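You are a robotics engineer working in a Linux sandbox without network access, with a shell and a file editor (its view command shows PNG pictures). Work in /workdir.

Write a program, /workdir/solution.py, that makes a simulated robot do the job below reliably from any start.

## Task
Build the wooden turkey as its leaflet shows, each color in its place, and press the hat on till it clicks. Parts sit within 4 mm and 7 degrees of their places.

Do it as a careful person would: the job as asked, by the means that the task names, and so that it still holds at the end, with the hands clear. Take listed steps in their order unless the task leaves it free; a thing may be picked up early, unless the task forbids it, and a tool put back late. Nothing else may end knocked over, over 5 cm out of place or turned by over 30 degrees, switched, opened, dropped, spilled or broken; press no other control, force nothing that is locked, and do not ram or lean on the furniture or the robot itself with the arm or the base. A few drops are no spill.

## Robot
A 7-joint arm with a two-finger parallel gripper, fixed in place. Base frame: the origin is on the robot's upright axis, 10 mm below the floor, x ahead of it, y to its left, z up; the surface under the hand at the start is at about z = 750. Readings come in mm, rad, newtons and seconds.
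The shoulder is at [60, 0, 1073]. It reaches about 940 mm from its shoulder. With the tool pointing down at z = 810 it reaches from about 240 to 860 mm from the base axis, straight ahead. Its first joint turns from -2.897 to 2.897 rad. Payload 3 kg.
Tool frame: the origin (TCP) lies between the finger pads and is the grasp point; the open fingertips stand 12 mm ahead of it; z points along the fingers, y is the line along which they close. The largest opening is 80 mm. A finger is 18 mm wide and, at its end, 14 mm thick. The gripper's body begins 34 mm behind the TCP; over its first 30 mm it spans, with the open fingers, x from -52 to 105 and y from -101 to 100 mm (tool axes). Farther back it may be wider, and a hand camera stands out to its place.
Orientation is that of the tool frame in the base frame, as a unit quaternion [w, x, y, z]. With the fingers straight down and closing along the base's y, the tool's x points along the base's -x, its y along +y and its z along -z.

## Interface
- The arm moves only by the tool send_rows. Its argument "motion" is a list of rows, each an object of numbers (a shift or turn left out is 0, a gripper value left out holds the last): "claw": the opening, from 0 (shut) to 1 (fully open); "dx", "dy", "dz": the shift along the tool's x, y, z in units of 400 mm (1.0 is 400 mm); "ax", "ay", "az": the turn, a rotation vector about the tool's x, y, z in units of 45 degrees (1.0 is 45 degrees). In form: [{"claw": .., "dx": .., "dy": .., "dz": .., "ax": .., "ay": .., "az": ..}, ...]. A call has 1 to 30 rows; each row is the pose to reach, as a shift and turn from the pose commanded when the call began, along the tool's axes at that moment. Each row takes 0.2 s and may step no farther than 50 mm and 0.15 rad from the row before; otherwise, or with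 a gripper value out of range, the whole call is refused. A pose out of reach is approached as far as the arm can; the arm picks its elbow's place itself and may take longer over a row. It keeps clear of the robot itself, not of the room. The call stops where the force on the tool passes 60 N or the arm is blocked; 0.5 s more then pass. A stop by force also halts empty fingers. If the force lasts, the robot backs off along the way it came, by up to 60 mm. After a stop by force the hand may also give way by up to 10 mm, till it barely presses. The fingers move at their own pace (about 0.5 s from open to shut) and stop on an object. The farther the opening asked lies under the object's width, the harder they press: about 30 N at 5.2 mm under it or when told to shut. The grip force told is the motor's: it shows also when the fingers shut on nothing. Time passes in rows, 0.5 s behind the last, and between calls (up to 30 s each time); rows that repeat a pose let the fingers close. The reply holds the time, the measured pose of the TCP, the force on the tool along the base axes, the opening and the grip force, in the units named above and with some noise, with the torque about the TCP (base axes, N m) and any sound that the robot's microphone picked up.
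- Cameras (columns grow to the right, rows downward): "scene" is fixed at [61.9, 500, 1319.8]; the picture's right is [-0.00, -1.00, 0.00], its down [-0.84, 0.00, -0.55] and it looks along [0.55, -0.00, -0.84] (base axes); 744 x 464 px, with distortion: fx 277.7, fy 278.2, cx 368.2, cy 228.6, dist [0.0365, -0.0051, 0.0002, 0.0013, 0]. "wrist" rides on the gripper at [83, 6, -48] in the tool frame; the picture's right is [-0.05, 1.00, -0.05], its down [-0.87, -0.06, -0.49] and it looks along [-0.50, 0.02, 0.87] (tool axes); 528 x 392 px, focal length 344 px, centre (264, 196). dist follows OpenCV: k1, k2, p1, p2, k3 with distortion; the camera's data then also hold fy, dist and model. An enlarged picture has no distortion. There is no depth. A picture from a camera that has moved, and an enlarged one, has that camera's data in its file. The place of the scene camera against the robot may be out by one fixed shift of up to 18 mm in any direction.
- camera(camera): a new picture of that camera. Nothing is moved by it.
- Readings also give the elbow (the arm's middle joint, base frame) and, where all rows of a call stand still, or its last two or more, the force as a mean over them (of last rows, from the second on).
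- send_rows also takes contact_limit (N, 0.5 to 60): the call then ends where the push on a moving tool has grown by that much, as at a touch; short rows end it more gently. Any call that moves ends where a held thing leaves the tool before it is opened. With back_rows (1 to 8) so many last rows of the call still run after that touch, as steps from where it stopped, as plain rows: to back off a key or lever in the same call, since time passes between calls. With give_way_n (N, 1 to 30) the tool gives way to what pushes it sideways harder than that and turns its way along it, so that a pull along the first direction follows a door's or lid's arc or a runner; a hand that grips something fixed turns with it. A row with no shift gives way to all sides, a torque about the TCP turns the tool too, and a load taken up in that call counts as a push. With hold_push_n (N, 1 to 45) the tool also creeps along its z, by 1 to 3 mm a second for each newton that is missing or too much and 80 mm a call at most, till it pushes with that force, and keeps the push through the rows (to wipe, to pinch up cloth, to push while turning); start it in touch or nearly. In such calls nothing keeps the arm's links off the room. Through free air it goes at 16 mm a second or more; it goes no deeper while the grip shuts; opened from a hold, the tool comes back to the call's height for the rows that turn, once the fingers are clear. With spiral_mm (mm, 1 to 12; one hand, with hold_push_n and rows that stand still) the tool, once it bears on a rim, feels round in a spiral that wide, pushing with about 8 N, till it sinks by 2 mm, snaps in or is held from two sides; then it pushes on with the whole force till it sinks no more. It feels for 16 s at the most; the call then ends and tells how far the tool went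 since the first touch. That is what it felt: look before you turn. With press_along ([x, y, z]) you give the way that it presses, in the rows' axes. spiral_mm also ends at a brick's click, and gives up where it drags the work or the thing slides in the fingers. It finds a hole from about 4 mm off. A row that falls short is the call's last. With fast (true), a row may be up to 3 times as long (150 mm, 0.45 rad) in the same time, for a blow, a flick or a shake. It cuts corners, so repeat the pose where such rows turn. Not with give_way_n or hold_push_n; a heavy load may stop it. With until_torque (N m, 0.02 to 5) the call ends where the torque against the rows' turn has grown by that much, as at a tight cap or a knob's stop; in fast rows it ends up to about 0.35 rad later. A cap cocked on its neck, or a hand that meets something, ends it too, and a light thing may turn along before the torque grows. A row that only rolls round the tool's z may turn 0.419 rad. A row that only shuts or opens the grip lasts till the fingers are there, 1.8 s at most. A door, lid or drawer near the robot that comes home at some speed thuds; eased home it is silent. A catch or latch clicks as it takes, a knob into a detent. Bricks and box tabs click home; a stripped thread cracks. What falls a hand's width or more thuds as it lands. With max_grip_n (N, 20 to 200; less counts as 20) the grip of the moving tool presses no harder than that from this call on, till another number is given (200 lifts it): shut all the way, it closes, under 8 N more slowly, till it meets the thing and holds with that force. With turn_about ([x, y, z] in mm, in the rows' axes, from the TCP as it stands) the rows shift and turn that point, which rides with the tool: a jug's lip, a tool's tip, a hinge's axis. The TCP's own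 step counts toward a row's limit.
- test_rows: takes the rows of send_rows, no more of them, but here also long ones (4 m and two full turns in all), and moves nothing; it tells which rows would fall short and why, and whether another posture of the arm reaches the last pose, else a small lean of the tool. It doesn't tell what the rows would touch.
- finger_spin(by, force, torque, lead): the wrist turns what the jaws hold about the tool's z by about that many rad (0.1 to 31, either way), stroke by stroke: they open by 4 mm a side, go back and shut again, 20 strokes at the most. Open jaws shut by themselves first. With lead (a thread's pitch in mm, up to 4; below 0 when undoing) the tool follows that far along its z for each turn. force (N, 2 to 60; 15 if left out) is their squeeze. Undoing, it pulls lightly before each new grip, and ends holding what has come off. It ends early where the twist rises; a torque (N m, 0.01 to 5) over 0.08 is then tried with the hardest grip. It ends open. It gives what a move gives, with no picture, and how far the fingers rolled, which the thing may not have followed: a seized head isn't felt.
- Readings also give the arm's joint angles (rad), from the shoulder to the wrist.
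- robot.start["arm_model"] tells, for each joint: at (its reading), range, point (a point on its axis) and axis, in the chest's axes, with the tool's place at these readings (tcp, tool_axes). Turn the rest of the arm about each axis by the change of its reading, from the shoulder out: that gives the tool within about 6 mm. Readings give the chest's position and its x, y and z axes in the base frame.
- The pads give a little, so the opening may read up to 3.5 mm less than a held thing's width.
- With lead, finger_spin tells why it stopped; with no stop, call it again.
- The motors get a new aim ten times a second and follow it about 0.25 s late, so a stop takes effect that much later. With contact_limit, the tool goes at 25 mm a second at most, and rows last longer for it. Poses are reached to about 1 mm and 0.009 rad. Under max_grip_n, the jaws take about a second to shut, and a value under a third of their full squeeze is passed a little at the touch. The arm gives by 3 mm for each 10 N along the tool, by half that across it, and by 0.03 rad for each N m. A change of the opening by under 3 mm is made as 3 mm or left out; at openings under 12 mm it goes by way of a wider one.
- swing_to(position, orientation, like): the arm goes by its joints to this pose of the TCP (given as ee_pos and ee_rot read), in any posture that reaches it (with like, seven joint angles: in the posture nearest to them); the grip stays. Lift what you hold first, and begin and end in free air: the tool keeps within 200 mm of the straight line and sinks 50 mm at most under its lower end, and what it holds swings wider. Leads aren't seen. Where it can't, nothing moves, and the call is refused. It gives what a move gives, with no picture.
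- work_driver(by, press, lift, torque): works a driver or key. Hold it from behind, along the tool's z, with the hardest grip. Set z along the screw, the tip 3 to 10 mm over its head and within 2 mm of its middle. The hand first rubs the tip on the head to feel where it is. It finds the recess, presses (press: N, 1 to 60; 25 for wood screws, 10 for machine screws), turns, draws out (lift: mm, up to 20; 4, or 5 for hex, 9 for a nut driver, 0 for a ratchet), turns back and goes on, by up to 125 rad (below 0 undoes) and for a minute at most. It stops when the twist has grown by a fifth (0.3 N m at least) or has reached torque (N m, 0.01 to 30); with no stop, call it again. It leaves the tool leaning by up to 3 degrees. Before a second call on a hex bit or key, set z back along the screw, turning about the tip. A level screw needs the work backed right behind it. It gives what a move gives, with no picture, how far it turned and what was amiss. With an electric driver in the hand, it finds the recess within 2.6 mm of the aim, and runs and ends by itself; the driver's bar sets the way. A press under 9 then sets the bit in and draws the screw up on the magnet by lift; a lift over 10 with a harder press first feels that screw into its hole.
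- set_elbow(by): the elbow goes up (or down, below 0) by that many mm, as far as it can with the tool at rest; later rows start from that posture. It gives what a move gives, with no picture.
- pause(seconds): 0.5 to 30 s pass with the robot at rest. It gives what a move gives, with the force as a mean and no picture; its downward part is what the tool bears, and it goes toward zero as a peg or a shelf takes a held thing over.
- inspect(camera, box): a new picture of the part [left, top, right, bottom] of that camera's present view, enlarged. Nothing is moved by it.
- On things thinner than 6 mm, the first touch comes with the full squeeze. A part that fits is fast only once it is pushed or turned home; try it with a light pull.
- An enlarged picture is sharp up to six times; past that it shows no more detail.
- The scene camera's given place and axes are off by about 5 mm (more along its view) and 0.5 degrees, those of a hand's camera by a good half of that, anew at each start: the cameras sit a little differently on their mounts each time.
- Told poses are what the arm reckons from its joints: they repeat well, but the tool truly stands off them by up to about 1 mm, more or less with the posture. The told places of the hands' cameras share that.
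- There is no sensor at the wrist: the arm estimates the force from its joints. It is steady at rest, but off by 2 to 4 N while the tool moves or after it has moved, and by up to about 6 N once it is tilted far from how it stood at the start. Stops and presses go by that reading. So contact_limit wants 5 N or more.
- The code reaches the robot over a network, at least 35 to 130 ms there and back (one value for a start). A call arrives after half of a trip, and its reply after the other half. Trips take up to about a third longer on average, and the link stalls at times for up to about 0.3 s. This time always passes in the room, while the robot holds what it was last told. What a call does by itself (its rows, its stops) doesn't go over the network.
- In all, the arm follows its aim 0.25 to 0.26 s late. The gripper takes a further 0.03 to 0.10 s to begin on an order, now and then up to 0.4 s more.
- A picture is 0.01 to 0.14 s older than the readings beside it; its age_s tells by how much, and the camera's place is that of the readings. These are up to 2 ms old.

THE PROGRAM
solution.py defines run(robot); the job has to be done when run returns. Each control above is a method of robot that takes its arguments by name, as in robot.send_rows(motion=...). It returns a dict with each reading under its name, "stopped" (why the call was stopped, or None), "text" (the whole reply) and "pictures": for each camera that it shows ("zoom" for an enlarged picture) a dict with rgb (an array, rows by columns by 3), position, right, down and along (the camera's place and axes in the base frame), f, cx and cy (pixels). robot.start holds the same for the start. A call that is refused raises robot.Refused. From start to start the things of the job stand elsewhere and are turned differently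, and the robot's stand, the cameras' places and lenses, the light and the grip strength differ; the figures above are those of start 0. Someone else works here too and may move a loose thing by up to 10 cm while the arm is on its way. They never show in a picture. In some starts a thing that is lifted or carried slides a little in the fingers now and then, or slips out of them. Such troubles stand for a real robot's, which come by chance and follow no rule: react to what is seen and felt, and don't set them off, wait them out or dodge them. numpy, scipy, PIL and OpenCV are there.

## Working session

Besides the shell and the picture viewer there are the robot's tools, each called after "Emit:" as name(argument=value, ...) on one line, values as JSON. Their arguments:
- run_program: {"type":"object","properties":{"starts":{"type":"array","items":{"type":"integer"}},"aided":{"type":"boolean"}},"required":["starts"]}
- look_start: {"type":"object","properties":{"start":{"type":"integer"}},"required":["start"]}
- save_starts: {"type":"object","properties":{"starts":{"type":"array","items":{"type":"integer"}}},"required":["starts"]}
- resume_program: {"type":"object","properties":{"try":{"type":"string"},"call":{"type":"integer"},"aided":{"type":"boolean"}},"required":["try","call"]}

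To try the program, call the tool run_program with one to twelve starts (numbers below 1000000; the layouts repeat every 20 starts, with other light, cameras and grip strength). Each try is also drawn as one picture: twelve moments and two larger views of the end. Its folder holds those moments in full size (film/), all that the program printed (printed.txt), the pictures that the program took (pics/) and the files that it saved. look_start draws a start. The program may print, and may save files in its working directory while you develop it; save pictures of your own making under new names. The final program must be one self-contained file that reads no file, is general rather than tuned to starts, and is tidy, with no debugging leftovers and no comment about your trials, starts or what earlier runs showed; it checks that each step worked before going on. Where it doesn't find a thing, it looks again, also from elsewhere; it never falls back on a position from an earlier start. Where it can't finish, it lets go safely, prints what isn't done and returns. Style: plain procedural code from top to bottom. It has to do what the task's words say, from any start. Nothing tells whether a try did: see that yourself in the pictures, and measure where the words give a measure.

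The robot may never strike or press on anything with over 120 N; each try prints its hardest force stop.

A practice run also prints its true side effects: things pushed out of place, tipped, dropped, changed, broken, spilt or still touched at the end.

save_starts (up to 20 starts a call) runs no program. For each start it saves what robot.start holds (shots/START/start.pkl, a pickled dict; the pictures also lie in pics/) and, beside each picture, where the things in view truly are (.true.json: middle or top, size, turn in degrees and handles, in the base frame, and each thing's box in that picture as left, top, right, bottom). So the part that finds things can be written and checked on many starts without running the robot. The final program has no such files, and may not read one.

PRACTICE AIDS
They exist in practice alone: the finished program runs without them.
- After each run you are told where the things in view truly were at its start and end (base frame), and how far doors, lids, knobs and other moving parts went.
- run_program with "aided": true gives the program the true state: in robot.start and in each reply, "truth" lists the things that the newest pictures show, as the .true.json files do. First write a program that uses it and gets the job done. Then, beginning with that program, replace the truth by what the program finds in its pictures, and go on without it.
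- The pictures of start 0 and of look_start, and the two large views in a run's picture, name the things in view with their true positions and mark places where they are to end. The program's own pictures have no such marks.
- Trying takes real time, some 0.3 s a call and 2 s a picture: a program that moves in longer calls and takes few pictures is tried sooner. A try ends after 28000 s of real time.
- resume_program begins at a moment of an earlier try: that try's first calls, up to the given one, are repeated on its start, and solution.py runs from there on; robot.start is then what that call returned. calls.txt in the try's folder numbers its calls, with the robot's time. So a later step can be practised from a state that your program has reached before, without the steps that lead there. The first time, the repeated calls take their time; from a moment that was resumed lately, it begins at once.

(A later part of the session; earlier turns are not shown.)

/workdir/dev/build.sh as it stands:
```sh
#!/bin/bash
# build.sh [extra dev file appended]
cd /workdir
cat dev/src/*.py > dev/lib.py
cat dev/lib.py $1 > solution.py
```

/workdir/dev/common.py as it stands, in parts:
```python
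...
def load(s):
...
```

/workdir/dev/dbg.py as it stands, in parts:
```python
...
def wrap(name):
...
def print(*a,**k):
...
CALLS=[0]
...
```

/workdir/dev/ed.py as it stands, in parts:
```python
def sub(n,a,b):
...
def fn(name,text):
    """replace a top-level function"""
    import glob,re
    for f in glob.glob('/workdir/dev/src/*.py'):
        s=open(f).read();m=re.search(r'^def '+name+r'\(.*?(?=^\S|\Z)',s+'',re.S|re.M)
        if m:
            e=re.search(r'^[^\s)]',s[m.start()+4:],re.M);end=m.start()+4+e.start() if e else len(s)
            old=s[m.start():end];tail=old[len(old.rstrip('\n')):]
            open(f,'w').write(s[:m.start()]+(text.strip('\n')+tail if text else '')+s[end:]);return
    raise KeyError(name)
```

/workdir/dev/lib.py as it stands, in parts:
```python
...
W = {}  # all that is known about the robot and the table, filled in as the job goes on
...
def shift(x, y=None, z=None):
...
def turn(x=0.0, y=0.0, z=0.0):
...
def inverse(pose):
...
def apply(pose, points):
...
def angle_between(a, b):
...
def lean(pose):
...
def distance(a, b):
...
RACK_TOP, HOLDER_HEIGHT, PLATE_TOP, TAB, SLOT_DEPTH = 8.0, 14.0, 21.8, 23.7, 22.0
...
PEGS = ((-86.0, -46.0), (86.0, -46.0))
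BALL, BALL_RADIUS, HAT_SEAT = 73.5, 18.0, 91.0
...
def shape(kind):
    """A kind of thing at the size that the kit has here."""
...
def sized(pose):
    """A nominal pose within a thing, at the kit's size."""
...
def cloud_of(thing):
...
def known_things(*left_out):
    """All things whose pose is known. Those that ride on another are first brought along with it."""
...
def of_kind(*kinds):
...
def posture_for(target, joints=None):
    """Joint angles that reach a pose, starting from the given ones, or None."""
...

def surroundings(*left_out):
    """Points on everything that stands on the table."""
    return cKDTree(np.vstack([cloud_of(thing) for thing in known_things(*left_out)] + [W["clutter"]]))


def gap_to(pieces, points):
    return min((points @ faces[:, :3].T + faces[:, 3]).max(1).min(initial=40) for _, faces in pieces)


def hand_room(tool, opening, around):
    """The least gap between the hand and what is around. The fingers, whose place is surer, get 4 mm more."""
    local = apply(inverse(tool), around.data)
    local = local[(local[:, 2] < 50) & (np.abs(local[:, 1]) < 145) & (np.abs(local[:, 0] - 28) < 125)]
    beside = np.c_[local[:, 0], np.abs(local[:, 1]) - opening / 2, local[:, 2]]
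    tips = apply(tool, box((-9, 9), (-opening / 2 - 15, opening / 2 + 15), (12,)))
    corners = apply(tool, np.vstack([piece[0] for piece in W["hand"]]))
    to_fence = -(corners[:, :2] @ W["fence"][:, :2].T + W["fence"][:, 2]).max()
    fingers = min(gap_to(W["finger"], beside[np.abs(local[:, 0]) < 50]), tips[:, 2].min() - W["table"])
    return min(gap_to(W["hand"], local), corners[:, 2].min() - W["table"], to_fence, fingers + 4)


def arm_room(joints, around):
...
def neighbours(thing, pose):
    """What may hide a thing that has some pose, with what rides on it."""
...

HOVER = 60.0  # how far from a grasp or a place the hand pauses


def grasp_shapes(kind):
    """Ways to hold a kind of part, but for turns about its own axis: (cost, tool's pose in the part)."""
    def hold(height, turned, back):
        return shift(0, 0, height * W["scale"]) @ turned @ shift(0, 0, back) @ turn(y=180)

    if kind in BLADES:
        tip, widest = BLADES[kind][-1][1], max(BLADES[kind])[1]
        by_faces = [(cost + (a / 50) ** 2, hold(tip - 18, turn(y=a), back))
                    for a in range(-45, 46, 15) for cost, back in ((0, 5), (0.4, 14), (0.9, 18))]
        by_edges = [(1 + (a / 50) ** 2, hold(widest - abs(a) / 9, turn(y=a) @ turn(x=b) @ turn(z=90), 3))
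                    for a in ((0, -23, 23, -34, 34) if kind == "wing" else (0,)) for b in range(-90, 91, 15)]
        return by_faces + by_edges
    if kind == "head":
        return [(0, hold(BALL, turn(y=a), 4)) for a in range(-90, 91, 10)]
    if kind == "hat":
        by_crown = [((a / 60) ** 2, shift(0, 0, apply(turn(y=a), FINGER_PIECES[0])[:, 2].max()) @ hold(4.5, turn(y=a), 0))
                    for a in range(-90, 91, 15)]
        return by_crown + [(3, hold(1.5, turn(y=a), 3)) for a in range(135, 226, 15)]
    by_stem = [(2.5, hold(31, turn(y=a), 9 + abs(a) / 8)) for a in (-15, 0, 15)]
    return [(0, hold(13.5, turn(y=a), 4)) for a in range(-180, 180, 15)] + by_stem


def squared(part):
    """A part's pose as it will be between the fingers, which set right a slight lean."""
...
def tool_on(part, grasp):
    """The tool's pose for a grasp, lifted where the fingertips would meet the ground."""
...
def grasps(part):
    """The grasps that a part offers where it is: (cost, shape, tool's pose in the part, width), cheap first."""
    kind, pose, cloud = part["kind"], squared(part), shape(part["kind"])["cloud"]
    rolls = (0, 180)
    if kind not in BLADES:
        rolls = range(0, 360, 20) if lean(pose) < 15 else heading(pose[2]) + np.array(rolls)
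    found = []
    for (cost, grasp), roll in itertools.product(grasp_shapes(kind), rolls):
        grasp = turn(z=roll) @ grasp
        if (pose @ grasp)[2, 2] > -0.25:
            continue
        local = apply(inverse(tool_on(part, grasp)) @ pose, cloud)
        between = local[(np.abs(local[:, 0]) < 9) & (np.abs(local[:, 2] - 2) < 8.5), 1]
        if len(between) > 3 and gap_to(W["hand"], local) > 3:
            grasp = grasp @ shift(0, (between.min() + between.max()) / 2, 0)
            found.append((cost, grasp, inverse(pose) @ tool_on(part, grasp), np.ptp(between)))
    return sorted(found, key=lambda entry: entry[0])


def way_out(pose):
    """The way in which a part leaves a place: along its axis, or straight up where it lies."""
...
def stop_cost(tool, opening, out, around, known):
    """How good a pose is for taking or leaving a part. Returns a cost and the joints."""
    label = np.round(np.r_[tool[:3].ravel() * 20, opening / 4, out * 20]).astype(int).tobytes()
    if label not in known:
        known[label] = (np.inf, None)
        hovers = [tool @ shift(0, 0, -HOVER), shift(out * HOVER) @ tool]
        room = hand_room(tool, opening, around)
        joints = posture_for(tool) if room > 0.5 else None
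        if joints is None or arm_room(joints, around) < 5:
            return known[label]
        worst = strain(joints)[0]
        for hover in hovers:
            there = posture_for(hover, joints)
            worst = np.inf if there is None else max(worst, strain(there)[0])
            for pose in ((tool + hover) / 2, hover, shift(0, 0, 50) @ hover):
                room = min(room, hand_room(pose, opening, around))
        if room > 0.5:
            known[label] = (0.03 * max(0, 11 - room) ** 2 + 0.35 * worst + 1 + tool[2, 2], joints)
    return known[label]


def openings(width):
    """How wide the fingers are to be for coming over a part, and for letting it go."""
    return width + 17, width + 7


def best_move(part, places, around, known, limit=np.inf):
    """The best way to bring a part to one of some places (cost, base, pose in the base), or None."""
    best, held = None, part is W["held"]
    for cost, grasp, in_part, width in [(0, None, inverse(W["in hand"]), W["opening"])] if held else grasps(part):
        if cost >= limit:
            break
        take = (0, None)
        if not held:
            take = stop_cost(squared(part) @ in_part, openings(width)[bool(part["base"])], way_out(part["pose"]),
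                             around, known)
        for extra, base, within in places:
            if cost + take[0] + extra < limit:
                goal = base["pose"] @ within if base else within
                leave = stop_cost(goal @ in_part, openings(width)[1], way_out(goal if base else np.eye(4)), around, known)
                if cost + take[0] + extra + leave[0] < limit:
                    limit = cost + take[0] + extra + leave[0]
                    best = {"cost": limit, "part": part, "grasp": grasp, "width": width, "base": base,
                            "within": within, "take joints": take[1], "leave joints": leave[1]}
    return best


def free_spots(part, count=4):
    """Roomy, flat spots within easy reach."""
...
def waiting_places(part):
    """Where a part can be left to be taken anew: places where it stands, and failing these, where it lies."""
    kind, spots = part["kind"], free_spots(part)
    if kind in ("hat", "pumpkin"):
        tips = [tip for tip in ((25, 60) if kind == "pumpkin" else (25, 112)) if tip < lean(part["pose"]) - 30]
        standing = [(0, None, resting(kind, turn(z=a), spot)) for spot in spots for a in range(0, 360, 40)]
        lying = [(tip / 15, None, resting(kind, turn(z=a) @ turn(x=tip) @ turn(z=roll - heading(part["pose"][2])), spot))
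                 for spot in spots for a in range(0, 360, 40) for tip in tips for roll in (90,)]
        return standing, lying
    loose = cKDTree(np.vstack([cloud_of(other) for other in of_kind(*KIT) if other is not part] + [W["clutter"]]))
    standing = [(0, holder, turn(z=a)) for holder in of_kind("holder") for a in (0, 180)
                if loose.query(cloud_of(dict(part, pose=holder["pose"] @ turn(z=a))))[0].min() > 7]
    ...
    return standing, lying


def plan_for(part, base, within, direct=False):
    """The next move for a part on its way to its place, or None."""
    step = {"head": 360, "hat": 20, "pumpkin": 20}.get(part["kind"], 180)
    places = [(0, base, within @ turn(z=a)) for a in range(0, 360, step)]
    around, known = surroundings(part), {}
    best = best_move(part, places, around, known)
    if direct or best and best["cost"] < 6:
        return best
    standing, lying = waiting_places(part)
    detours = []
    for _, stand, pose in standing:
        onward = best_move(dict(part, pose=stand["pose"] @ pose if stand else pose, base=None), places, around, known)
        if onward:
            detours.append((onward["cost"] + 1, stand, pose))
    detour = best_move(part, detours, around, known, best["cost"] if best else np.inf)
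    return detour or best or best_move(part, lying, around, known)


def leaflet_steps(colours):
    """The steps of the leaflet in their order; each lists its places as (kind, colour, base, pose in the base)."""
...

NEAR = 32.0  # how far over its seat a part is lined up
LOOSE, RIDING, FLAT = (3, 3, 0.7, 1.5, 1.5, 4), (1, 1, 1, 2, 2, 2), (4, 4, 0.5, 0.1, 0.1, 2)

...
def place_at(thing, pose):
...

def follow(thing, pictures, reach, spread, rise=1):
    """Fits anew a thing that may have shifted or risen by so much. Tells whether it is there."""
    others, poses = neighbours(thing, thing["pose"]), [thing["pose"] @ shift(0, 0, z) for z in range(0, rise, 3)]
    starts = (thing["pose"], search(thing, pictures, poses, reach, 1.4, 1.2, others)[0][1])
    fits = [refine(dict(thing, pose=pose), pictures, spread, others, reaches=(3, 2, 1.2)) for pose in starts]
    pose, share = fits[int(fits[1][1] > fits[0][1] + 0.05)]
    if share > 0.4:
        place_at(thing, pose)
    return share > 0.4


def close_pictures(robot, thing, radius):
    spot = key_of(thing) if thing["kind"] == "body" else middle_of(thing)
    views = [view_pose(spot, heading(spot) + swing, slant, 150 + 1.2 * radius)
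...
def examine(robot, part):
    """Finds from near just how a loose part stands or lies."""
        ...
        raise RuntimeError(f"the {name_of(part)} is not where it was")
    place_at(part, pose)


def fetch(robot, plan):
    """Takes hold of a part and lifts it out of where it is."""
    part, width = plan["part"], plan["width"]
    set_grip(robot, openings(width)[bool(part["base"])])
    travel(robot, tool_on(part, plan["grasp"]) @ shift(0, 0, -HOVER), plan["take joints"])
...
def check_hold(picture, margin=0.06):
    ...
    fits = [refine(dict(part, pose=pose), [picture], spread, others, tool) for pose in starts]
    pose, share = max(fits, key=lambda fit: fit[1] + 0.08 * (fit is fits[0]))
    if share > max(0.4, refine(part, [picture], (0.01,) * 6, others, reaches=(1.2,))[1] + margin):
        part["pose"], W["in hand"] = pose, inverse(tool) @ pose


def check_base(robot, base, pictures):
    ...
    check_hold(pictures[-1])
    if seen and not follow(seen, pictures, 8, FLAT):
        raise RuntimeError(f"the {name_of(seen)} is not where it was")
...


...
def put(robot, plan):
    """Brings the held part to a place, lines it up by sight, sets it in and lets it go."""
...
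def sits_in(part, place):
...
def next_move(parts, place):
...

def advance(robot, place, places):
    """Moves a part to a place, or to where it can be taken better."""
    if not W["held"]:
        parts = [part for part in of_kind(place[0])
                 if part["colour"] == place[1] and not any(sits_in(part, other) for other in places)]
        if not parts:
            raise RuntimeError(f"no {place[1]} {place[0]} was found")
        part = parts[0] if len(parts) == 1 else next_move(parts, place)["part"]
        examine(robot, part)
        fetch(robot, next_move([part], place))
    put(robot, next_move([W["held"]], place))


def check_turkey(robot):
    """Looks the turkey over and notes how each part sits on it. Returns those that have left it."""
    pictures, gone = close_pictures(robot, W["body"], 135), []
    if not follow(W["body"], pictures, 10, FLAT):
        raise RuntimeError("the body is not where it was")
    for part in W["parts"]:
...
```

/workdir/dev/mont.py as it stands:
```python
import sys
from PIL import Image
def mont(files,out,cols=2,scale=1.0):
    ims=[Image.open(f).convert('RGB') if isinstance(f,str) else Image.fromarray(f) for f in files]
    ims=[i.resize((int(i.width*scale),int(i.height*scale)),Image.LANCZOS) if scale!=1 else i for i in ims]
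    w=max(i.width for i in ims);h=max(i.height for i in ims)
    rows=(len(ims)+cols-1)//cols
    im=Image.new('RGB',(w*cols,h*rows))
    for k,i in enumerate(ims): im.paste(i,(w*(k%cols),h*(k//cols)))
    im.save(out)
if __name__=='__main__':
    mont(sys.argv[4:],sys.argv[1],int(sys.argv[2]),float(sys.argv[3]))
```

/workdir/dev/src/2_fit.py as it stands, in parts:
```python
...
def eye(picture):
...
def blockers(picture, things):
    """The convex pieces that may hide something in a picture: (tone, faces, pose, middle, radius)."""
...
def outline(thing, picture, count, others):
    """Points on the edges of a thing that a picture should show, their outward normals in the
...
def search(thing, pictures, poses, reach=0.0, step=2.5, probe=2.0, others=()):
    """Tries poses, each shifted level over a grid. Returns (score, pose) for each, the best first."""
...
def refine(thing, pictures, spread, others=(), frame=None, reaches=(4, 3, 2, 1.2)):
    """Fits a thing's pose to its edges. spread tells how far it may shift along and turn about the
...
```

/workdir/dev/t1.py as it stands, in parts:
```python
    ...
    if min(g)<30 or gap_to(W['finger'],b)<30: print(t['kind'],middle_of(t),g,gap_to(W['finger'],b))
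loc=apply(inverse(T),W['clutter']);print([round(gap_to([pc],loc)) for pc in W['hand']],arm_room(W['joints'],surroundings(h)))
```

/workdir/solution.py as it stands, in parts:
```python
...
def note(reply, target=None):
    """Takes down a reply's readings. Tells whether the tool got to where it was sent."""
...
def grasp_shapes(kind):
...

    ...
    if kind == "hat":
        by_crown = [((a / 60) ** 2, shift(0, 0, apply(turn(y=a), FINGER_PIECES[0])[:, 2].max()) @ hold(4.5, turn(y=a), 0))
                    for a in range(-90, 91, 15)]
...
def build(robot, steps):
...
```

View /workdir/runs/015_start57/film.png

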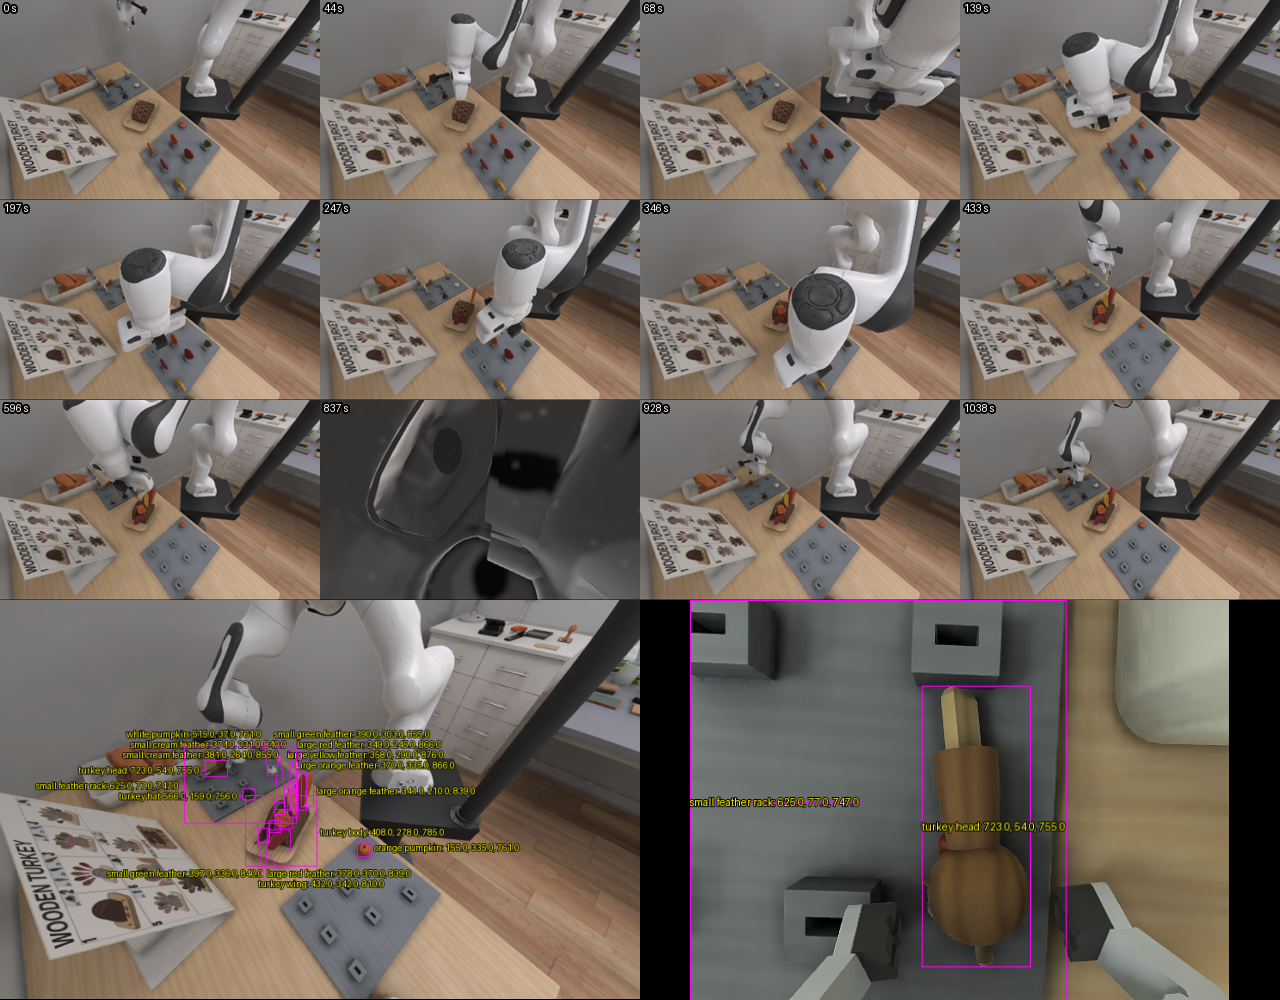

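```bash
cd /workdir/dev && python - <<'EOF'
from ed import *
fn('surroundings','''
def surroundings(*left_out):
    """Points on all that stands on the table. The tail feathers wobble, so a finger may brush them."""
    clouds = [W["clutter"]]
    for thing in known_things(*left_out):
        if thing["kind"] != "rack":
            clouds.append(cloud_of(thing))
        if thing["kind"] == "large" and thing["base"]:
            clouds[-1] += 3.5 * thing["base"]["pose"][:3, 1]
    return cKDTree(np.vstack(clouds))
''')
fn('hand_room','''
def hand_room(tool, opening, around):
    """The least gap between the hand and what is around. That of the fingers, which is surer, counts more."""
    local = apply(inverse(tool), around.data)
    local = local[(local[:, 2] < 50) & (np.abs(local[:, 1]) < 145) & (np.abs(local[:, 0] - 28) < 125)]
    beside = np.c_[local[:, 0], np.abs(local[:, 1]) - opening / 2, local[:, 2]]
    corners = apply(tool, np.vstack([piece[0] for piece in W["hand"]]))
    to_fence = -(corners[:, :2] @ W["fence"][:, :2].T + W["fence"][:, 2]).max()
    to_ground = min(corners[:, 2].min() - RACK_TOP, tool[2, 3]) - W["table"]
    fingers = gap_to(W["finger"], beside[np.abs(local[:, 0]) < 50])
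    return min(gap_to(W["hand"], local), to_ground, to_fence, 2.5 * fingers, fingers + 6)
''')
sub(5,'''HOVER = 60.0  # how far from a grasp or a place the hand pauses
''','''HOVER = 60.0  # how far from a grasp or a place the hand pauses
NEAR = 32.0  # how far over its seat a part is lined up
SLACK = 8.0  # how much wider than a part the fingers open
''')
sub(6,'''NEAR = 32.0  # how far over its seat a part is lined up
''','')
sub(5,'''        return [(0, hold(BALL, turn(y=a), 4)) for a in range(-90, 91, 10)]
''','''        by_neck = [(0, hold(41, turn(y=a * side), 5)) for a in (55, 62, 70, 90) for side in (-1, 1)]
        return by_neck + [(0.5, hold(BALL, turn(y=a), 4)) for a in range(-90, 91, 10)]
''')
sub(5,'''            grasp = grasp @ shift(0, (between.min() + between.max()) / 2, 0)
            found.append((cost, grasp,''','''            lopsided = (between.min() + between.max()) / 2
            grasp = grasp @ shift(0, lopsided, 0)
            found.append((cost + lopsided ** 2 / 4, grasp,''')
sub(5,'posture_for(tool) if room > 0.5','posture_for(tool) if room > 1.5')
sub(5,'        if room > 0.5:','        if room > 1.5:')
fn('openings','''
def sight_cost(kind, tool, goal, around):
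    """How badly the camera sees the lower end of a held part while that is lined up."""
    ray = (tool @ W["camera"] - goal)[:3, 3]
    line = apply(goal, (0, 0, NEAR)) + np.outer(np.linspace(0.1, 0.9, 20), ray)
    end_on = max(0, 30 - angle_between(ray, goal[:3, 2])) * (kind != "head")
    return (end_on / 8) ** 2 + 1.5 * (around.query(line, distance_upper_bound=6)[0].min() < 6)
''')
fn('best_move','''
def best_move(part, places, around, known, limit=np.inf):
    """The best way to bring a part to one of some places (cost, base, pose in the base), or None."""
    best, held = None, part is W["held"]
    for cost, grasp, in_part, width in [(0, None, inverse(W["in hand"]), W["opening"] + 1)] if held else grasps(part):
        if cost >= limit:
            break
        take = (0, None)
        if not held:
            take = stop_cost(squared(part) @ in_part, width + SLACK, way_out(part["pose"]), around, known)
        for index, (extra, base, within) in enumerate(places):
            goal, total = base["pose"] @ within if base else within, cost + take[0] + extra
            if total < limit and base:
                total += sight_cost(part["kind"], goal @ in_part, goal, around)
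            if total < limit:
                leave = stop_cost(goal @ in_part, width + SLACK, way_out(goal if base else np.eye(4)), around, known)
                if total + leave[0] < limit:
                    limit = total + leave[0]
                    best = {"cost": limit, "part": part, "grasp": grasp, "width": width, "place": index, "base": base,
                            "within": within, "take joints": take[1], "leave joints": leave[1]}
    return best
''')
fn('plan_for','''
def plan_for(part, base, within, direct=False):
    """The next move for a part on its way to its place, or None."""
    step = {"head": 360, "hat": 20, "pumpkin": 20}.get(part["kind"], 180)
    places = [(0, base, within @ turn(z=a)) for a in range(0, 360, step)]
    around, known = surroundings(part), {}
    best = best_move(part, places, around, known)
    if direct or best and best["cost"] < EASY:
        return best
    (standing, lying), weighed = waiting_places(part), set()
    while True:
        detour = best_move(part, standing, around, known, best["cost"] if best else np.inf)
        if not detour or detour["place"] in weighed:
            return detour or best or best_move(part, lying, around, known)
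        weighed.add(detour["place"])
        cost, stand, pose = standing[detour["place"]]
        onward = best_move(dict(part, pose=stand["pose"] @ pose if stand else pose), places, around, known)
        standing[detour["place"]] = (max(cost, 1 + onward["cost"]) if onward else np.inf, stand, pose)
''')
sub(5,'standing = [(0, None, resting','standing = [(3, None, resting')
sub(5,'standing = [(0, holder,','standing = [(3, holder,')
sub(5,'''SLACK = 8.0''','''EASY = 7.0  # for a move that costs less, no detour is looked for
SLACK = 8.0''')
sub(6,'best["cost"] < 6','best["cost"] < EASY')
sub(6,'openings(width)[bool(part["base"])]','width + SLACK')
sub(6,'openings(width)[1]','width + SLACK')
fn('follow','''
def follow(thing, pictures, reach, spread, rise=1):
    """Fits anew a thing that may have shifted or risen by so much. False where it is seen to be gone."""
    others, poses = neighbours(thing, thing["pose"]), [thing["pose"] @ shift(0, 0, z) for z in range(0, rise, 3)]
    if sum(len(outline(thing, picture, 160, blockers(picture, others))[0]) for picture in pictures) < 20:
        return True
    starts = (thing["pose"], search(thing, pictures, poses, reach, 1.4, 1.2, others)[0][1])
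    fits = [refine(dict(thing, pose=pose), pictures, spread, others, reaches=(3, 2, 1.2)) for pose in starts]
    pose, share = fits[int(fits[1][1] > fits[0][1] + 0.05)]
    if share > 0.4:
        place_at(thing, pose)
    return share > 0.4
''')
sub(6,'''    place_at(part, pose)


def fetch''','''    place_at(part, pose)
    for holder in of_kind("holder"):
        if 20 < distance(holder["pose"], pose) < 120:
            follow(holder, pictures, 4, FLAT)


def fetch''')
sub(6,'''    pose, share = max(fits, key=lambda fit: fit[1] + 0.08 * (fit is fits[0]))
    if share > max(0.4,''','''    pose, share = max(fits, key=lambda fit: fit[1] + 0.08 * (fit is fits[0]))
    if share > max(0.6,''')
fn('advance','''
def advance(robot, place, places):
    """Moves a part to a place, or to where it can be taken better."""
    if W["held"]:
        return put(robot, next_move([W["held"]], place))
    parts = [part for part in of_kind(place[0])
             if part["colour"] == place[1] and not any(sits_in(part, other) for other in places)]
    if not parts:
        raise RuntimeError(f"no {place[1]} {place[0]} was found")
    part = parts[0] if len(parts) == 1 else next_move(parts, place)["part"]
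    examine(robot, part)
    plan = next_move([part], place)
    stand = plan["base"]
    if stand and stand["kind"] == "holder" and not follow(stand, close_pictures(robot, stand, 35), 8, FLAT):
        raise RuntimeError("a holder is not where it was")
    fetch(robot, plan)
    put(robot, plan)
''')
sub(6,'''    if seen and not follow(seen, pictures, 8, FLAT):''','''    if seen and not follow(seen, pictures, 8, FLAT if seen is W["body"] else (0.4,) * 6):''')
EOF
cat > t_plan.py <<'EOF'
from common import *
for s in sys.argv[1:]:
    if s.isdigit(): w,ans=pickle.load(open(f'dev/w_{s}.pkl','rb'))
    else: w=pickle.load(open(f'runs/{s}/w0.pkl','rb'));ans=w['ans']
    W.clear();W.update(w);W['shapes']={};t0=time.time();out=''
    for g,(x,y) in zip(W['pegs'],PEGS): g['within']=sized(shift(x,y,PLATE_TOP))
    for step in leaflet_steps(ans):
        for place in step:
            kind,col,base,within=place
            for k in range(4):
                parts=[p for p in W['parts'] if p['kind']==kind and p['colour']==col and not p['base']]
                try: m=next_move([p for p in parts if p['pose'] is not None],place)
                except RuntimeError:
                    out+=f' {kind[:2]}:FAIL';parts[0].update(base=base,within=within);known_things();break
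                p=m['part'];T=tool_on(p,m['grasp']);G=inverse(squared(p))@T
                goal=m['base']['pose']@m['within'] if m['base'] else m['within']
                out+=f" {kind[:2]}{'' if m['base'] is base else '*'}:{m['cost']:.1f}"+(f"(w{m['width']:.0f},{180-lean(T):.0f},{180-lean(goal@G):.0f},{hand_room(goal@G,m['width']+SLACK,surroundings(p)):.0f})" if kind not in('large',) or m['cost']>4 else '')
                p['pose']=goal
                if m['base'] is base: p.update(base=base,within=m['within']);break
    print(s,out,round(time.time()-t0),flush=True)
EOF
cd ..; dev/build.sh dev/dbg.py; export OMP_NUM_THREADS=1 OPENBLAS_NUM_THREADS=1; python dev/t_plan.py 50 51 52 53 & python dev/t_plan.py 54 55 56 57 58; wait
```

```text
Traceback (most recent call last):
  File "/workdir/dev/t_plan.py", line 1, in <module>
    from common import *
  File "/workdir/dev/common.py", line 2, in <module>
    import lib
  File "/workdir/dev/lib.py", line 1309
    return share > 0.4follow(thing, pictures, reach, spread, rise=1):
                     ^
SyntaxError: invalid decimal literal
Traceback (most recent call last):
  File "/workdir/dev/t_plan.py", line 1, in <module>
    from common import *
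  File "/workdir/dev/common.py", line 2, in <module>
    import lib
  File "/workdir/dev/lib.py", line 1309
    return share > 0.4follow(thing, pictures, reach, spread, rise=1):
                     ^
SyntaxError: invalid decimal literal
```

```bash
cd /workdir/dev && python - <<'EOF'
import re,glob
s=open('ed.py').read().replace("e=re.search(r'^[^\\s)]',s[m.start()+4:],re.M);end=m.start()+4+e.start() if e else len(s)","e=re.search(r'\\n[^\\s)]',s[m.start():]);end=m.start()+1+e.start() if e else len(s)");open('ed.py','w').write(s)
for f in sorted(glob.glob('src/*.py')):
    s=open(f).read()
    for name,sig in (('surroundings',r'\*left_out'),('hand_room','tool, opening, around'),('openings','width'),('best_move','part, places, around, known, limit=np.inf'),('plan_for','part, base, within, direct=False'),('follow','thing, pictures, reach, spread, rise=1'),('advance','robot, place, places')):
        m=re.search(r'(?<!def )'+name+r'\('+sig+r'\):\n',s)
        if m:
            e=re.search(r'\n\n\n|\n\Z',s[m.start():]);print(f,name,repr(s[m.start()-20:m.start()+30]));s=s[:m.start()]+s[m.start()+e.start():]
    open(f,'w').write(s)
EOF
cd ..; dev/build.sh dev/dbg.py; git init -q . 2>/dev/null; printf 'runs\nshots\nview\n*.pkl\n__pycache__\nstart*\n' > .gitignore; git add -A >/dev/null 2>&1; git -c user.name=me -c user.email=a@b commit -qm wip; export OMP_NUM_THREADS=1 OPENBLAS_NUM_THREADS=1; python dev/t_plan.py 50 51 52 53 & python dev/t_plan.py 54 55 56 57 58; wait
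```

```text
src/3_arm.py surroundings 'e(np.vstack(clouds))surroundings(*left_out):\n    "'
src/3_arm.py hand_room 'ingers, fingers + 6)hand_room(tool, opening, aroun'
src/5_plan.py openings 'und=6)[0].min() < 6)openings(width):\n    """How wi'
src/5_plan.py best_move '[1]}\n    return bestbest_move(part, places, around'
src/5_plan.py plan_for 'np.inf, stand, pose)plan_for(part, base, within, d'
src/6_work.py follow '  return share > 0.4follow(thing, pictures, reach,'
src/6_work.py advance '    put(robot, plan)advance(robot, place, places):'
54  la:0.4 la:1.5 la:0.2 la:0.8 la:0.7 sm:2.9(w34,15,39,18) sm:2.0(w34,30,46,9) sm:FAIL sm:FAIL wi:2.4(w36,0,58,8) wi:2.0(w36,27,38,10) he*:4.7(w23,20,62,17) he:0.7(w36,10,10,11) ha:0.1(w24,15,15,14) pu:2.6(w7,15,15,10) pu:3.5(w7,15,15,8) 42
50  la:3.6 la:0.5 la:0.2 la:0.2 la:1.5 sm:1.7(w33,30,46,9) sm:2.4(w33,30,46,9) sm:FAIL sm:FAIL wi:2.5(w35,27,38,10) wi*:3.3(w6,15,15,31) wi:2.1(w35,27,38,10) he*:5.2(w22,12,70,6) he:0.5(w35,10,10,11) ha:0.0(w24,7,0,13) pu:2.6(w6,15,15,11) pu:2.6(w6,15,15,11) 48
51  la:0.3 la:0.7 la:0.1 la:0.3 la:1.0 sm:1.9(w33,30,46,9) sm:4.7(w33,15,39,2) sm:FAIL sm:FAIL wi:1.8(w35,27,38,10) wi:2.7(w35,0,58,7) he*:6.4(w22,21,62,16) he:0.6(w35,10,10,17) ha:0.0(w24,0,0,13) pu:2.7(w6,15,15,10) pu:3.2(w5,15,15,10) 34
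55  la:6.8(w44,30,55,40) la:0.3 la:1.6 la:0.2 la:0.7 sm:4.0(w32,15,39,17) sm:3.0(w32,15,39,17) sm:FAIL sm:FAIL wi:3.4(w35,37,45,7) wi:1.7(w35,27,38,11) he*:4.0(w21,20,62,15) he:0.7(w34,10,10,14) ha:0.0(w23,0,0,14) pu:2.6(w6,15,15,12) pu:2.7(w6,15,15,11) 44
56  la:0.8 la:0.3 la:0.4 la:0.2 la:0.2 sm:4.3(w33,15,39,17) sm:1.8(w33,30,46,9) sm:FAIL sm:FAIL wi:2.9(w35,0,58,7) wi:1.9(w35,27,38,10) he*:6.8(w22,13,70,7) he:0.6(w35,10,10,11) ha:0.0(w24,0,0,13) pu:3.1(w6,15,15,10) pu:2.6(w5,15,15,11) 37
57  la:6.0(w45,30,55,40) la:0.3 la:2.1 la:0.2 la:1.1 sm:3.6(w33,15,39,17) sm:1.6(w33,30,46,9) sm:FAIL sm:FAIL wi:2.9(w35,15,59,6) wi:1.7(w35,27,38,10) he*:3.7(w22,20,62,16) he:0.6(w35,10,10,12) ha:0.0(w24,0,0,13) pu:2.6(w5,15,15,10) pu:2.6(w6,15,15,11) 40
52  la:2.2 la:0.7 la:0.2 la:0.2 la:1.0 sm:FAIL sm*:5.4(w6,30,30,40) sm:3.1(w32,30,45,9) sm:FAIL sm:FAIL wi:FAIL wi:2.7(w34,37,45,10) he*:0.0(w21,8,8,22) he*:3.9(w21,20,62,16) he:0.5(w34,10,10,16) ha:0.0(w23,0,0,13) pu:FAIL pu:2.7(w6,15,15,12) 115
58  la:0.4 la:0.4 la:0.6 la:0.2 la:0.1 sm:2.3(w32,30,45,10) sm:2.9(w32,30,45,10) sm:FAIL sm:FAIL wi:1.9(w34,27,38,11) wi:2.3(w34,27,38,10) he*:0.0(w21,3,3,31) he*:5.1(w21,23,70,6) he:0.5(w34,10,10,15) ha:0.0(w23,0,0,13) pu:2.7(w5,15,15,12) pu:2.7(w6,15,15,12) 40
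53  la:0.3 la:0.9 la:0.1 la:0.4 la:1.0 sm:1.7(w32,30,46,9) sm:5.0(w32,15,38,3) sm:FAIL sm:FAIL wi:1.9(w34,27,38,11) wi:5.9(w6,30,88,9) he*:4.5(w35,33,50,13) he:0.6(w34,10,10,16) ha:0.0(w23,0,0,13) pu:2.7(w6,15,15,12) pu:3.2(w6,15,15,12) 41bash: git: command not found
```

```bash
cd /workdir && rm -f .gitignore; mkdir -p bak && cp -r dev/src bak/src_a && cat > dev/t1.py <<'EOF'
from common import *
for s in (54,53):
    w,ans=pickle.load(open(f'dev/w_{s}.pkl','rb'));W.clear();W.update(w);W['shapes']={};S=leaflet_steps(ans)
    for kind,col,base,within in S[0]+S[1][:2]:
        p=[p for p in W['parts'] if p['kind']==kind and p['colour']==col and not p['base']][0];p.update(base=base,within=within)
    known_things();pts=np.vstack([cloud_of(t) for t in of_kind('large')]);print(W['scale'])
    for k in (2,0):
      goal=W['body']['pose']@S[1][k][3];o=[]
      for c,g in grasp_shapes('small')[:21]:
        loc=apply(inverse(goal@g),pts);o.append([gap_to(W['finger'],np.c_[loc[:,0],abs(loc[:,1])-op/2,loc[:,2]]) for op in (5,13.8)]+[gap_to(W['hand'][:1],loc)])
      print(np.array(o).reshape(7,9).round(1))
EOF
python dev/t1.py
```

```text
0.9932278801582708
[[ -5.2  -9.6 -22.5  -5.2  -9.6 -14.6  -5.2  -9.6 -10.7]
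 [ -5.2  -9.5 -20.3  -5.2  -9.1 -15.6  -5.2  -9.6 -11.6]
 [ -5.2  -8.9  -9.8  -5.2  -7.9  -5.   -4.8  -7.   -3.8]
 [ -2.   -3.7  -2.    0.4  -1.    3.1   0.8   0.4   6.3]
 [ -5.2  -8.1  -9.8  -4.9  -7.9  -5.   -4.9  -5.7  -3.8]
 [ -5.2  -9.6 -20.3  -5.2  -9.2 -15.6  -5.2  -9.1 -11.6]
 [ -5.2  -9.4 -22.5  -5.2  -9.6 -14.6  -5.2  -9.6 -10.6]]
[[ -5.2  -9.6 -22.5  -5.2  -9.6 -14.6  -5.2  -9.6 -10.7]
 [ -5.2  -9.5 -20.3  -5.2  -9.1 -15.6  -5.2  -9.6 -11.6]
 [ -5.2  -8.9  -9.8  -5.2  -7.9  -5.   -4.8  -7.   -3.8]
 [ -2.   -3.7  -2.    0.4  -1.    3.1   0.8   0.4   6.3]
 [ -5.2  -8.1  -9.8  -4.9  -7.9  -5.   -4.9  -5.7  -3.8]
 [ -5.2  -9.6 -20.3  -5.2  -9.2 -15.6  -5.2  -9.1 -11.6]
 [ -5.2  -9.4 -22.5  -5.2  -9.6 -14.6  -5.2  -9.6 -10.6]]
0.9368888466820597
[[ -6.5  -9.1 -19.3  -6.5  -9.1 -11.1  -6.5  -9.   -7.1]
 [ -6.5  -9.  -18.   -6.5  -8.9 -11.9  -6.5  -9.2  -7.9]
 [ -6.5  -9.2  -9.7  -6.3  -8.3  -4.6  -4.8  -6.4  -1.6]
 [ -3.   -3.9  -1.2  -0.8  -2.    4.7   0.2  -0.8   7.2]
 [ -6.5  -9.2  -9.7  -5.6  -7.9  -4.6  -4.1  -7.2  -1.6]
 [ -6.5  -9.3 -18.8  -6.5  -9.2 -11.9  -6.5  -9.   -7.9]
 [ -6.5  -8.7 -19.3  -6.5  -9.  -11.1  -6.5  -9.3  -7.1]]
[[ -6.5  -9.1 -19.3  -6.5  -9.1 -11.1  -6.5  -9.   -7.1]
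 [ -6.5  -9.  -18.   -6.5  -8.9 -11.9  -6.5  -9.2  -7.9]
 [ -6.5  -9.2  -9.7  -6.3  -8.3  -4.6  -4.8  -6.4  -1.6]
 [ -3.   -3.9  -1.2  -0.8  -2.    4.7   0.2  -0.8   7.2]
 [ -6.5  -9.2  -9.7  -5.6  -7.9  -4.6  -4.1  -7.2  -1.6]
 [ -6.5  -9.3 -18.8  -6.5  -9.2 -11.9  -6.5  -9.   -7.9]
 [ -6.5  -8.7 -19.3  -6.5  -9.  -11.1  -6.5  -9.3  -7.1]]
```

```bash
cd /workdir && cat >> dev/t1.py <<'EOF'
    part=[p for p in of_kind('small') if not p['base']][0];around=surroundings(part);goal=W['body']['pose']@S[1][2][3]
    for c,g,ip,wd in grasps(part)[:14]:
        T=goal@ip;print(round(c,1),round(wd,1),round(180-lean(ip)),[round(hand_room(shift(goal[:3,2]*h)@T,wd+8,around),1) for h in (0,10,20,30,45,60)],round(hand_room(shift(0,0,50)@shift(goal[:3,2]*60)@T,wd+8,around),1))
EOF
python dev/t1.py | tail -14
```

```text
0.0 5.6 0 [np.float64(-7.4), np.float64(-2.3), np.float64(4.9), np.float64(10.2), np.float64(10.2), np.float64(16.9)] 40.0
0.0 5.6 0 [np.float64(-7.4), np.float64(-2.3), np.float64(4.9), np.float64(10.2), np.float64(10.2), np.float64(16.9)] 40.0
0.1 5.6 15 [np.float64(-18.3), np.float64(-13.0), np.float64(-0.7), np.float64(9.5), np.float64(10.2), np.float64(17.5)] 40.0
0.1 5.6 15 [np.float64(-18.3), np.float64(-13.1), np.float64(-1.9), np.float64(10.2), np.float64(10.2), np.float64(17.7)] 40.0
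0.1 5.6 15 [np.float64(-18.3), np.float64(-13.1), np.float64(-1.9), np.float64(10.2), np.float64(10.2), np.float64(17.7)] 40.0
0.1 5.6 15 [np.float64(-18.3), np.float64(-13.0), np.float64(-0.7), np.float64(9.5), np.float64(10.2), np.float64(17.5)] 40.0
0.4 5.6 30 [np.float64(-18.3), np.float64(-18.3), np.float64(-13.7), np.float64(0.6), np.float64(11.3), np.float64(19.3)] 40.0
0.4 5.6 30 [np.float64(-18.8), np.float64(-18.3), np.float64(-13.7), np.float64(0.6), np.float64(11.3), np.float64(19.3)] 40.0
0.4 5.6 30 [np.float64(-18.8), np.float64(-18.3), np.float64(-13.7), np.float64(0.6), np.float64(11.3), np.float64(19.3)] 40.0
0.4 5.6 30 [np.float64(-18.3), np.float64(-18.3), np.float64(-13.7), np.float64(0.6), np.float64(11.3), np.float64(19.3)] 40.0
0.4 5.6 0 [np.float64(-2.9), np.float64(3.5), np.float64(10.2), np.float64(10.2), np.float64(14.1), np.float64(23.2)] 40.0
0.4 5.6 0 [np.float64(-2.9), np.float64(3.5), np.float64(10.2), np.float64(10.2), np.float64(14.1), np.float64(23.2)] 40.0
0.5 5.6 15 [np.float64(-16.1), np.float64(-5.2), np.float64(6.3), np.float64(10.2), np.float64(13.2), np.float64(20.8)] 40.0
0.5 5.6 15 [np.float64(-15.7), np.float64(-2.8), np.float64(6.3), np.float64(10.2), np.float64(13.2), np.float64(20.8)] 40.0
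```

```bash
cd /workdir/dev && python - <<'EOF'
from ed import *
fn('surroundings','''
def surroundings(*left_out):
    """Points on all that stands on the table. The tail feathers wobble, so a finger may brush them."""
    clouds = [W["clutter"]]
    for thing in known_things(*left_out):
        if thing["kind"] == "large" and thing["base"]:
            clouds.append(apply(thing["pose"], shape("large")["cloud"] * (0.78, 0, 1)))
        elif thing["kind"] != "rack":
            clouds.append(cloud_of(thing))
    return cKDTree(np.vstack(clouds))
''')
EOF
cd ..; dev/build.sh dev/dbg.py; export OMP_NUM_THREADS=1 OPENBLAS_NUM_THREADS=1; python dev/t_plan.py 53 & python dev/t_plan.py 54; wait
```

```text
53  la:0.3 la:0.9 la:0.1 la:0.3 la:0.0 sm:1.4(w32,15,39,16) sm:2.1(w6,0,36,8) sm:1.3(w6,0,12,8) sm:1.3(w6,0,12,8) wi:1.9(w34,27,38,11) wi:4.4(w6,15,73,4) he*:4.5(w35,33,50,13) he:0.6(w34,10,10,16) ha:0.0(w23,0,0,13) pu:2.7(w6,15,15,12) pu:3.2(w6,15,15,12) 18
54  la:0.4 la:1.5 la:0.2 la:0.8 la:0.2 sm:1.4(w34,15,39,17) sm:1.7(w34,15,39,17) sm:1.5(w6,0,12,7) sm:1.7(w6,0,12,7) wi:2.0(w36,15,59,7) wi:2.0(w36,27,38,10) he*:4.7(w23,20,62,17) he:0.7(w36,10,10,14) ha:0.1(w24,15,15,14) pu:2.6(w7,15,15,10) pu:3.5(w7,15,15,8) 20
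```

```bash
cd /workdir/dev && python - <<'EOF'
from ed import *
sub(5,'by_crown = [((a / 60) ** 2,','by_crown = [(abs(a) / 20,')
sub(5,'distance_upper_bound=6)[0].min() < 6)','distance_upper_bound=10)[0].min() < 10)')
s=open('dbg.py').read()+'''
RESUME=None
@wrap('wake')
def _(f,robot):
    if not RESUME: return f(robot)
    W.clear();W.update(pickle.load(open(f'/workdir/runs/{RESUME[0]}/w_{RESUME[1]}.pkl','rb')));W['lens']['rgb']=np.zeros(W['lens']['rgb'],np.uint8);CALLS[0]=RESUME[1];W['reply']={};note(robot.pause(seconds=.5))
'''
open('dbg.py','w').write(s)
EOF
cat > res.sh <<'EOF'
#!/bin/bash
cd /workdir; dev/build.sh dev/dbg.py; echo "RESUME=('$1',$2)" >> solution.py; [ -n "$3" ] && cat $3 >> solution.py; true
EOF
chmod +x res.sh; ./res.sh 015_start54 529; head -3 ../runs/015_start54/calls.txt | cut -c1-150; sed -n 528,532p ../runs/015_start54/calls.txt | cut -c1-150
```

```text
1 2.2 s swing_to
2 3.3 s pause
3 3.4 s inspect
528 736.9 s pause
529 737.0 s inspect
530 741.6 s swing_to
531 742.7 s pause
532 742.8 s inspect
```

Emit:
resume_program(try="015_start54", call=529, aided=true)

```text
start 54: the program ran to its end; ended at 1271 s after 371 calls; force stops 0; side effects: turkey white is still touched; picture: runs/016_start54/film.png
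truly, at the start (base frame, mm): turkey body middle [413.0, 251.0, 798.0], turned 161.0 degrees; large orange feather middle [250.0, 448.0, 819.0], turned -36.0 degrees; large orange feather middle [276.0, 558.0, 819.0], turned -36.0 degrees; large yellow feather middle [207.0, 610.0, 819.0], turned -36.0 degrees; large red feather middle [346.0, 507.0, 819.0], turned -36.0 degrees; large red feather middle [179.0, 500.0, 819.0], turned -36.0 degrees; small green feather middle [610.0, 63.0, 799.0], turned 142.0 degrees; small cream feather middle [640.0, 196.0, 799.0], turned 142.0 degrees; small cream feather middle [73.0, 416.0, 799.0], turned 152.0 degrees; small green feather middle [708.0, 142.0, 799.0], turned 142.0 degrees; turkey wing middle [751.0, 74.0, 789.0], turned 160.0 degrees; turkey wing middle [638.0, -75.0, 789.0], turned 142.0 degrees; turkey head middle [629.0, -17.0, 769.0], turned 114.0 degrees; orange pumpkin middle [206.0, 347.0, 773.0], turned 45.0 degrees; white pumpkin middle [503.0, -11.0, 773.0], turned 11.0 degrees; turkey hat middle [545.0, 103.0, 768.0], turned -145.0 degrees
truly, at the end (base frame, mm): turkey body middle [413.0, 251.0, 798.0], turned 162.0 degrees; large orange feather middle [442.0, 188.0, 880.0], turned -18.0 degrees; large orange feather middle [477.0, 177.0, 852.0], turned -18.0 degrees; large yellow feather middle [397.0, 201.0, 891.0], turned -18.0 degrees; large red feather middle [318.0, 229.0, 852.0], turned -18.0 degrees; large red feather middle [353.0, 217.0, 880.0], turned 162.0 degrees; small cream feather middle [425.0, 221.0, 869.0], turned 162.0 degrees; small cream feather middle [386.0, 235.0, 869.0], turned 162.0 degrees; turkey head middle [417.0, 264.0, 876.0], turned 162.0 degrees; white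 pumpkin middle [503.0, -11.0, 833.0], turned 11.0 degrees; turkey hat middle [415.0, 259.0, 929.0], turned -63.0 degrees; small feather rack middle [637.0, 52.0, 759.0], turned -38.0 degrees
ooyrr gccg ow 0.992
Trouble: there is no free way to a pose
Trouble: no way was found to bring a red large to its place
Trouble: a pose is out of reach
```

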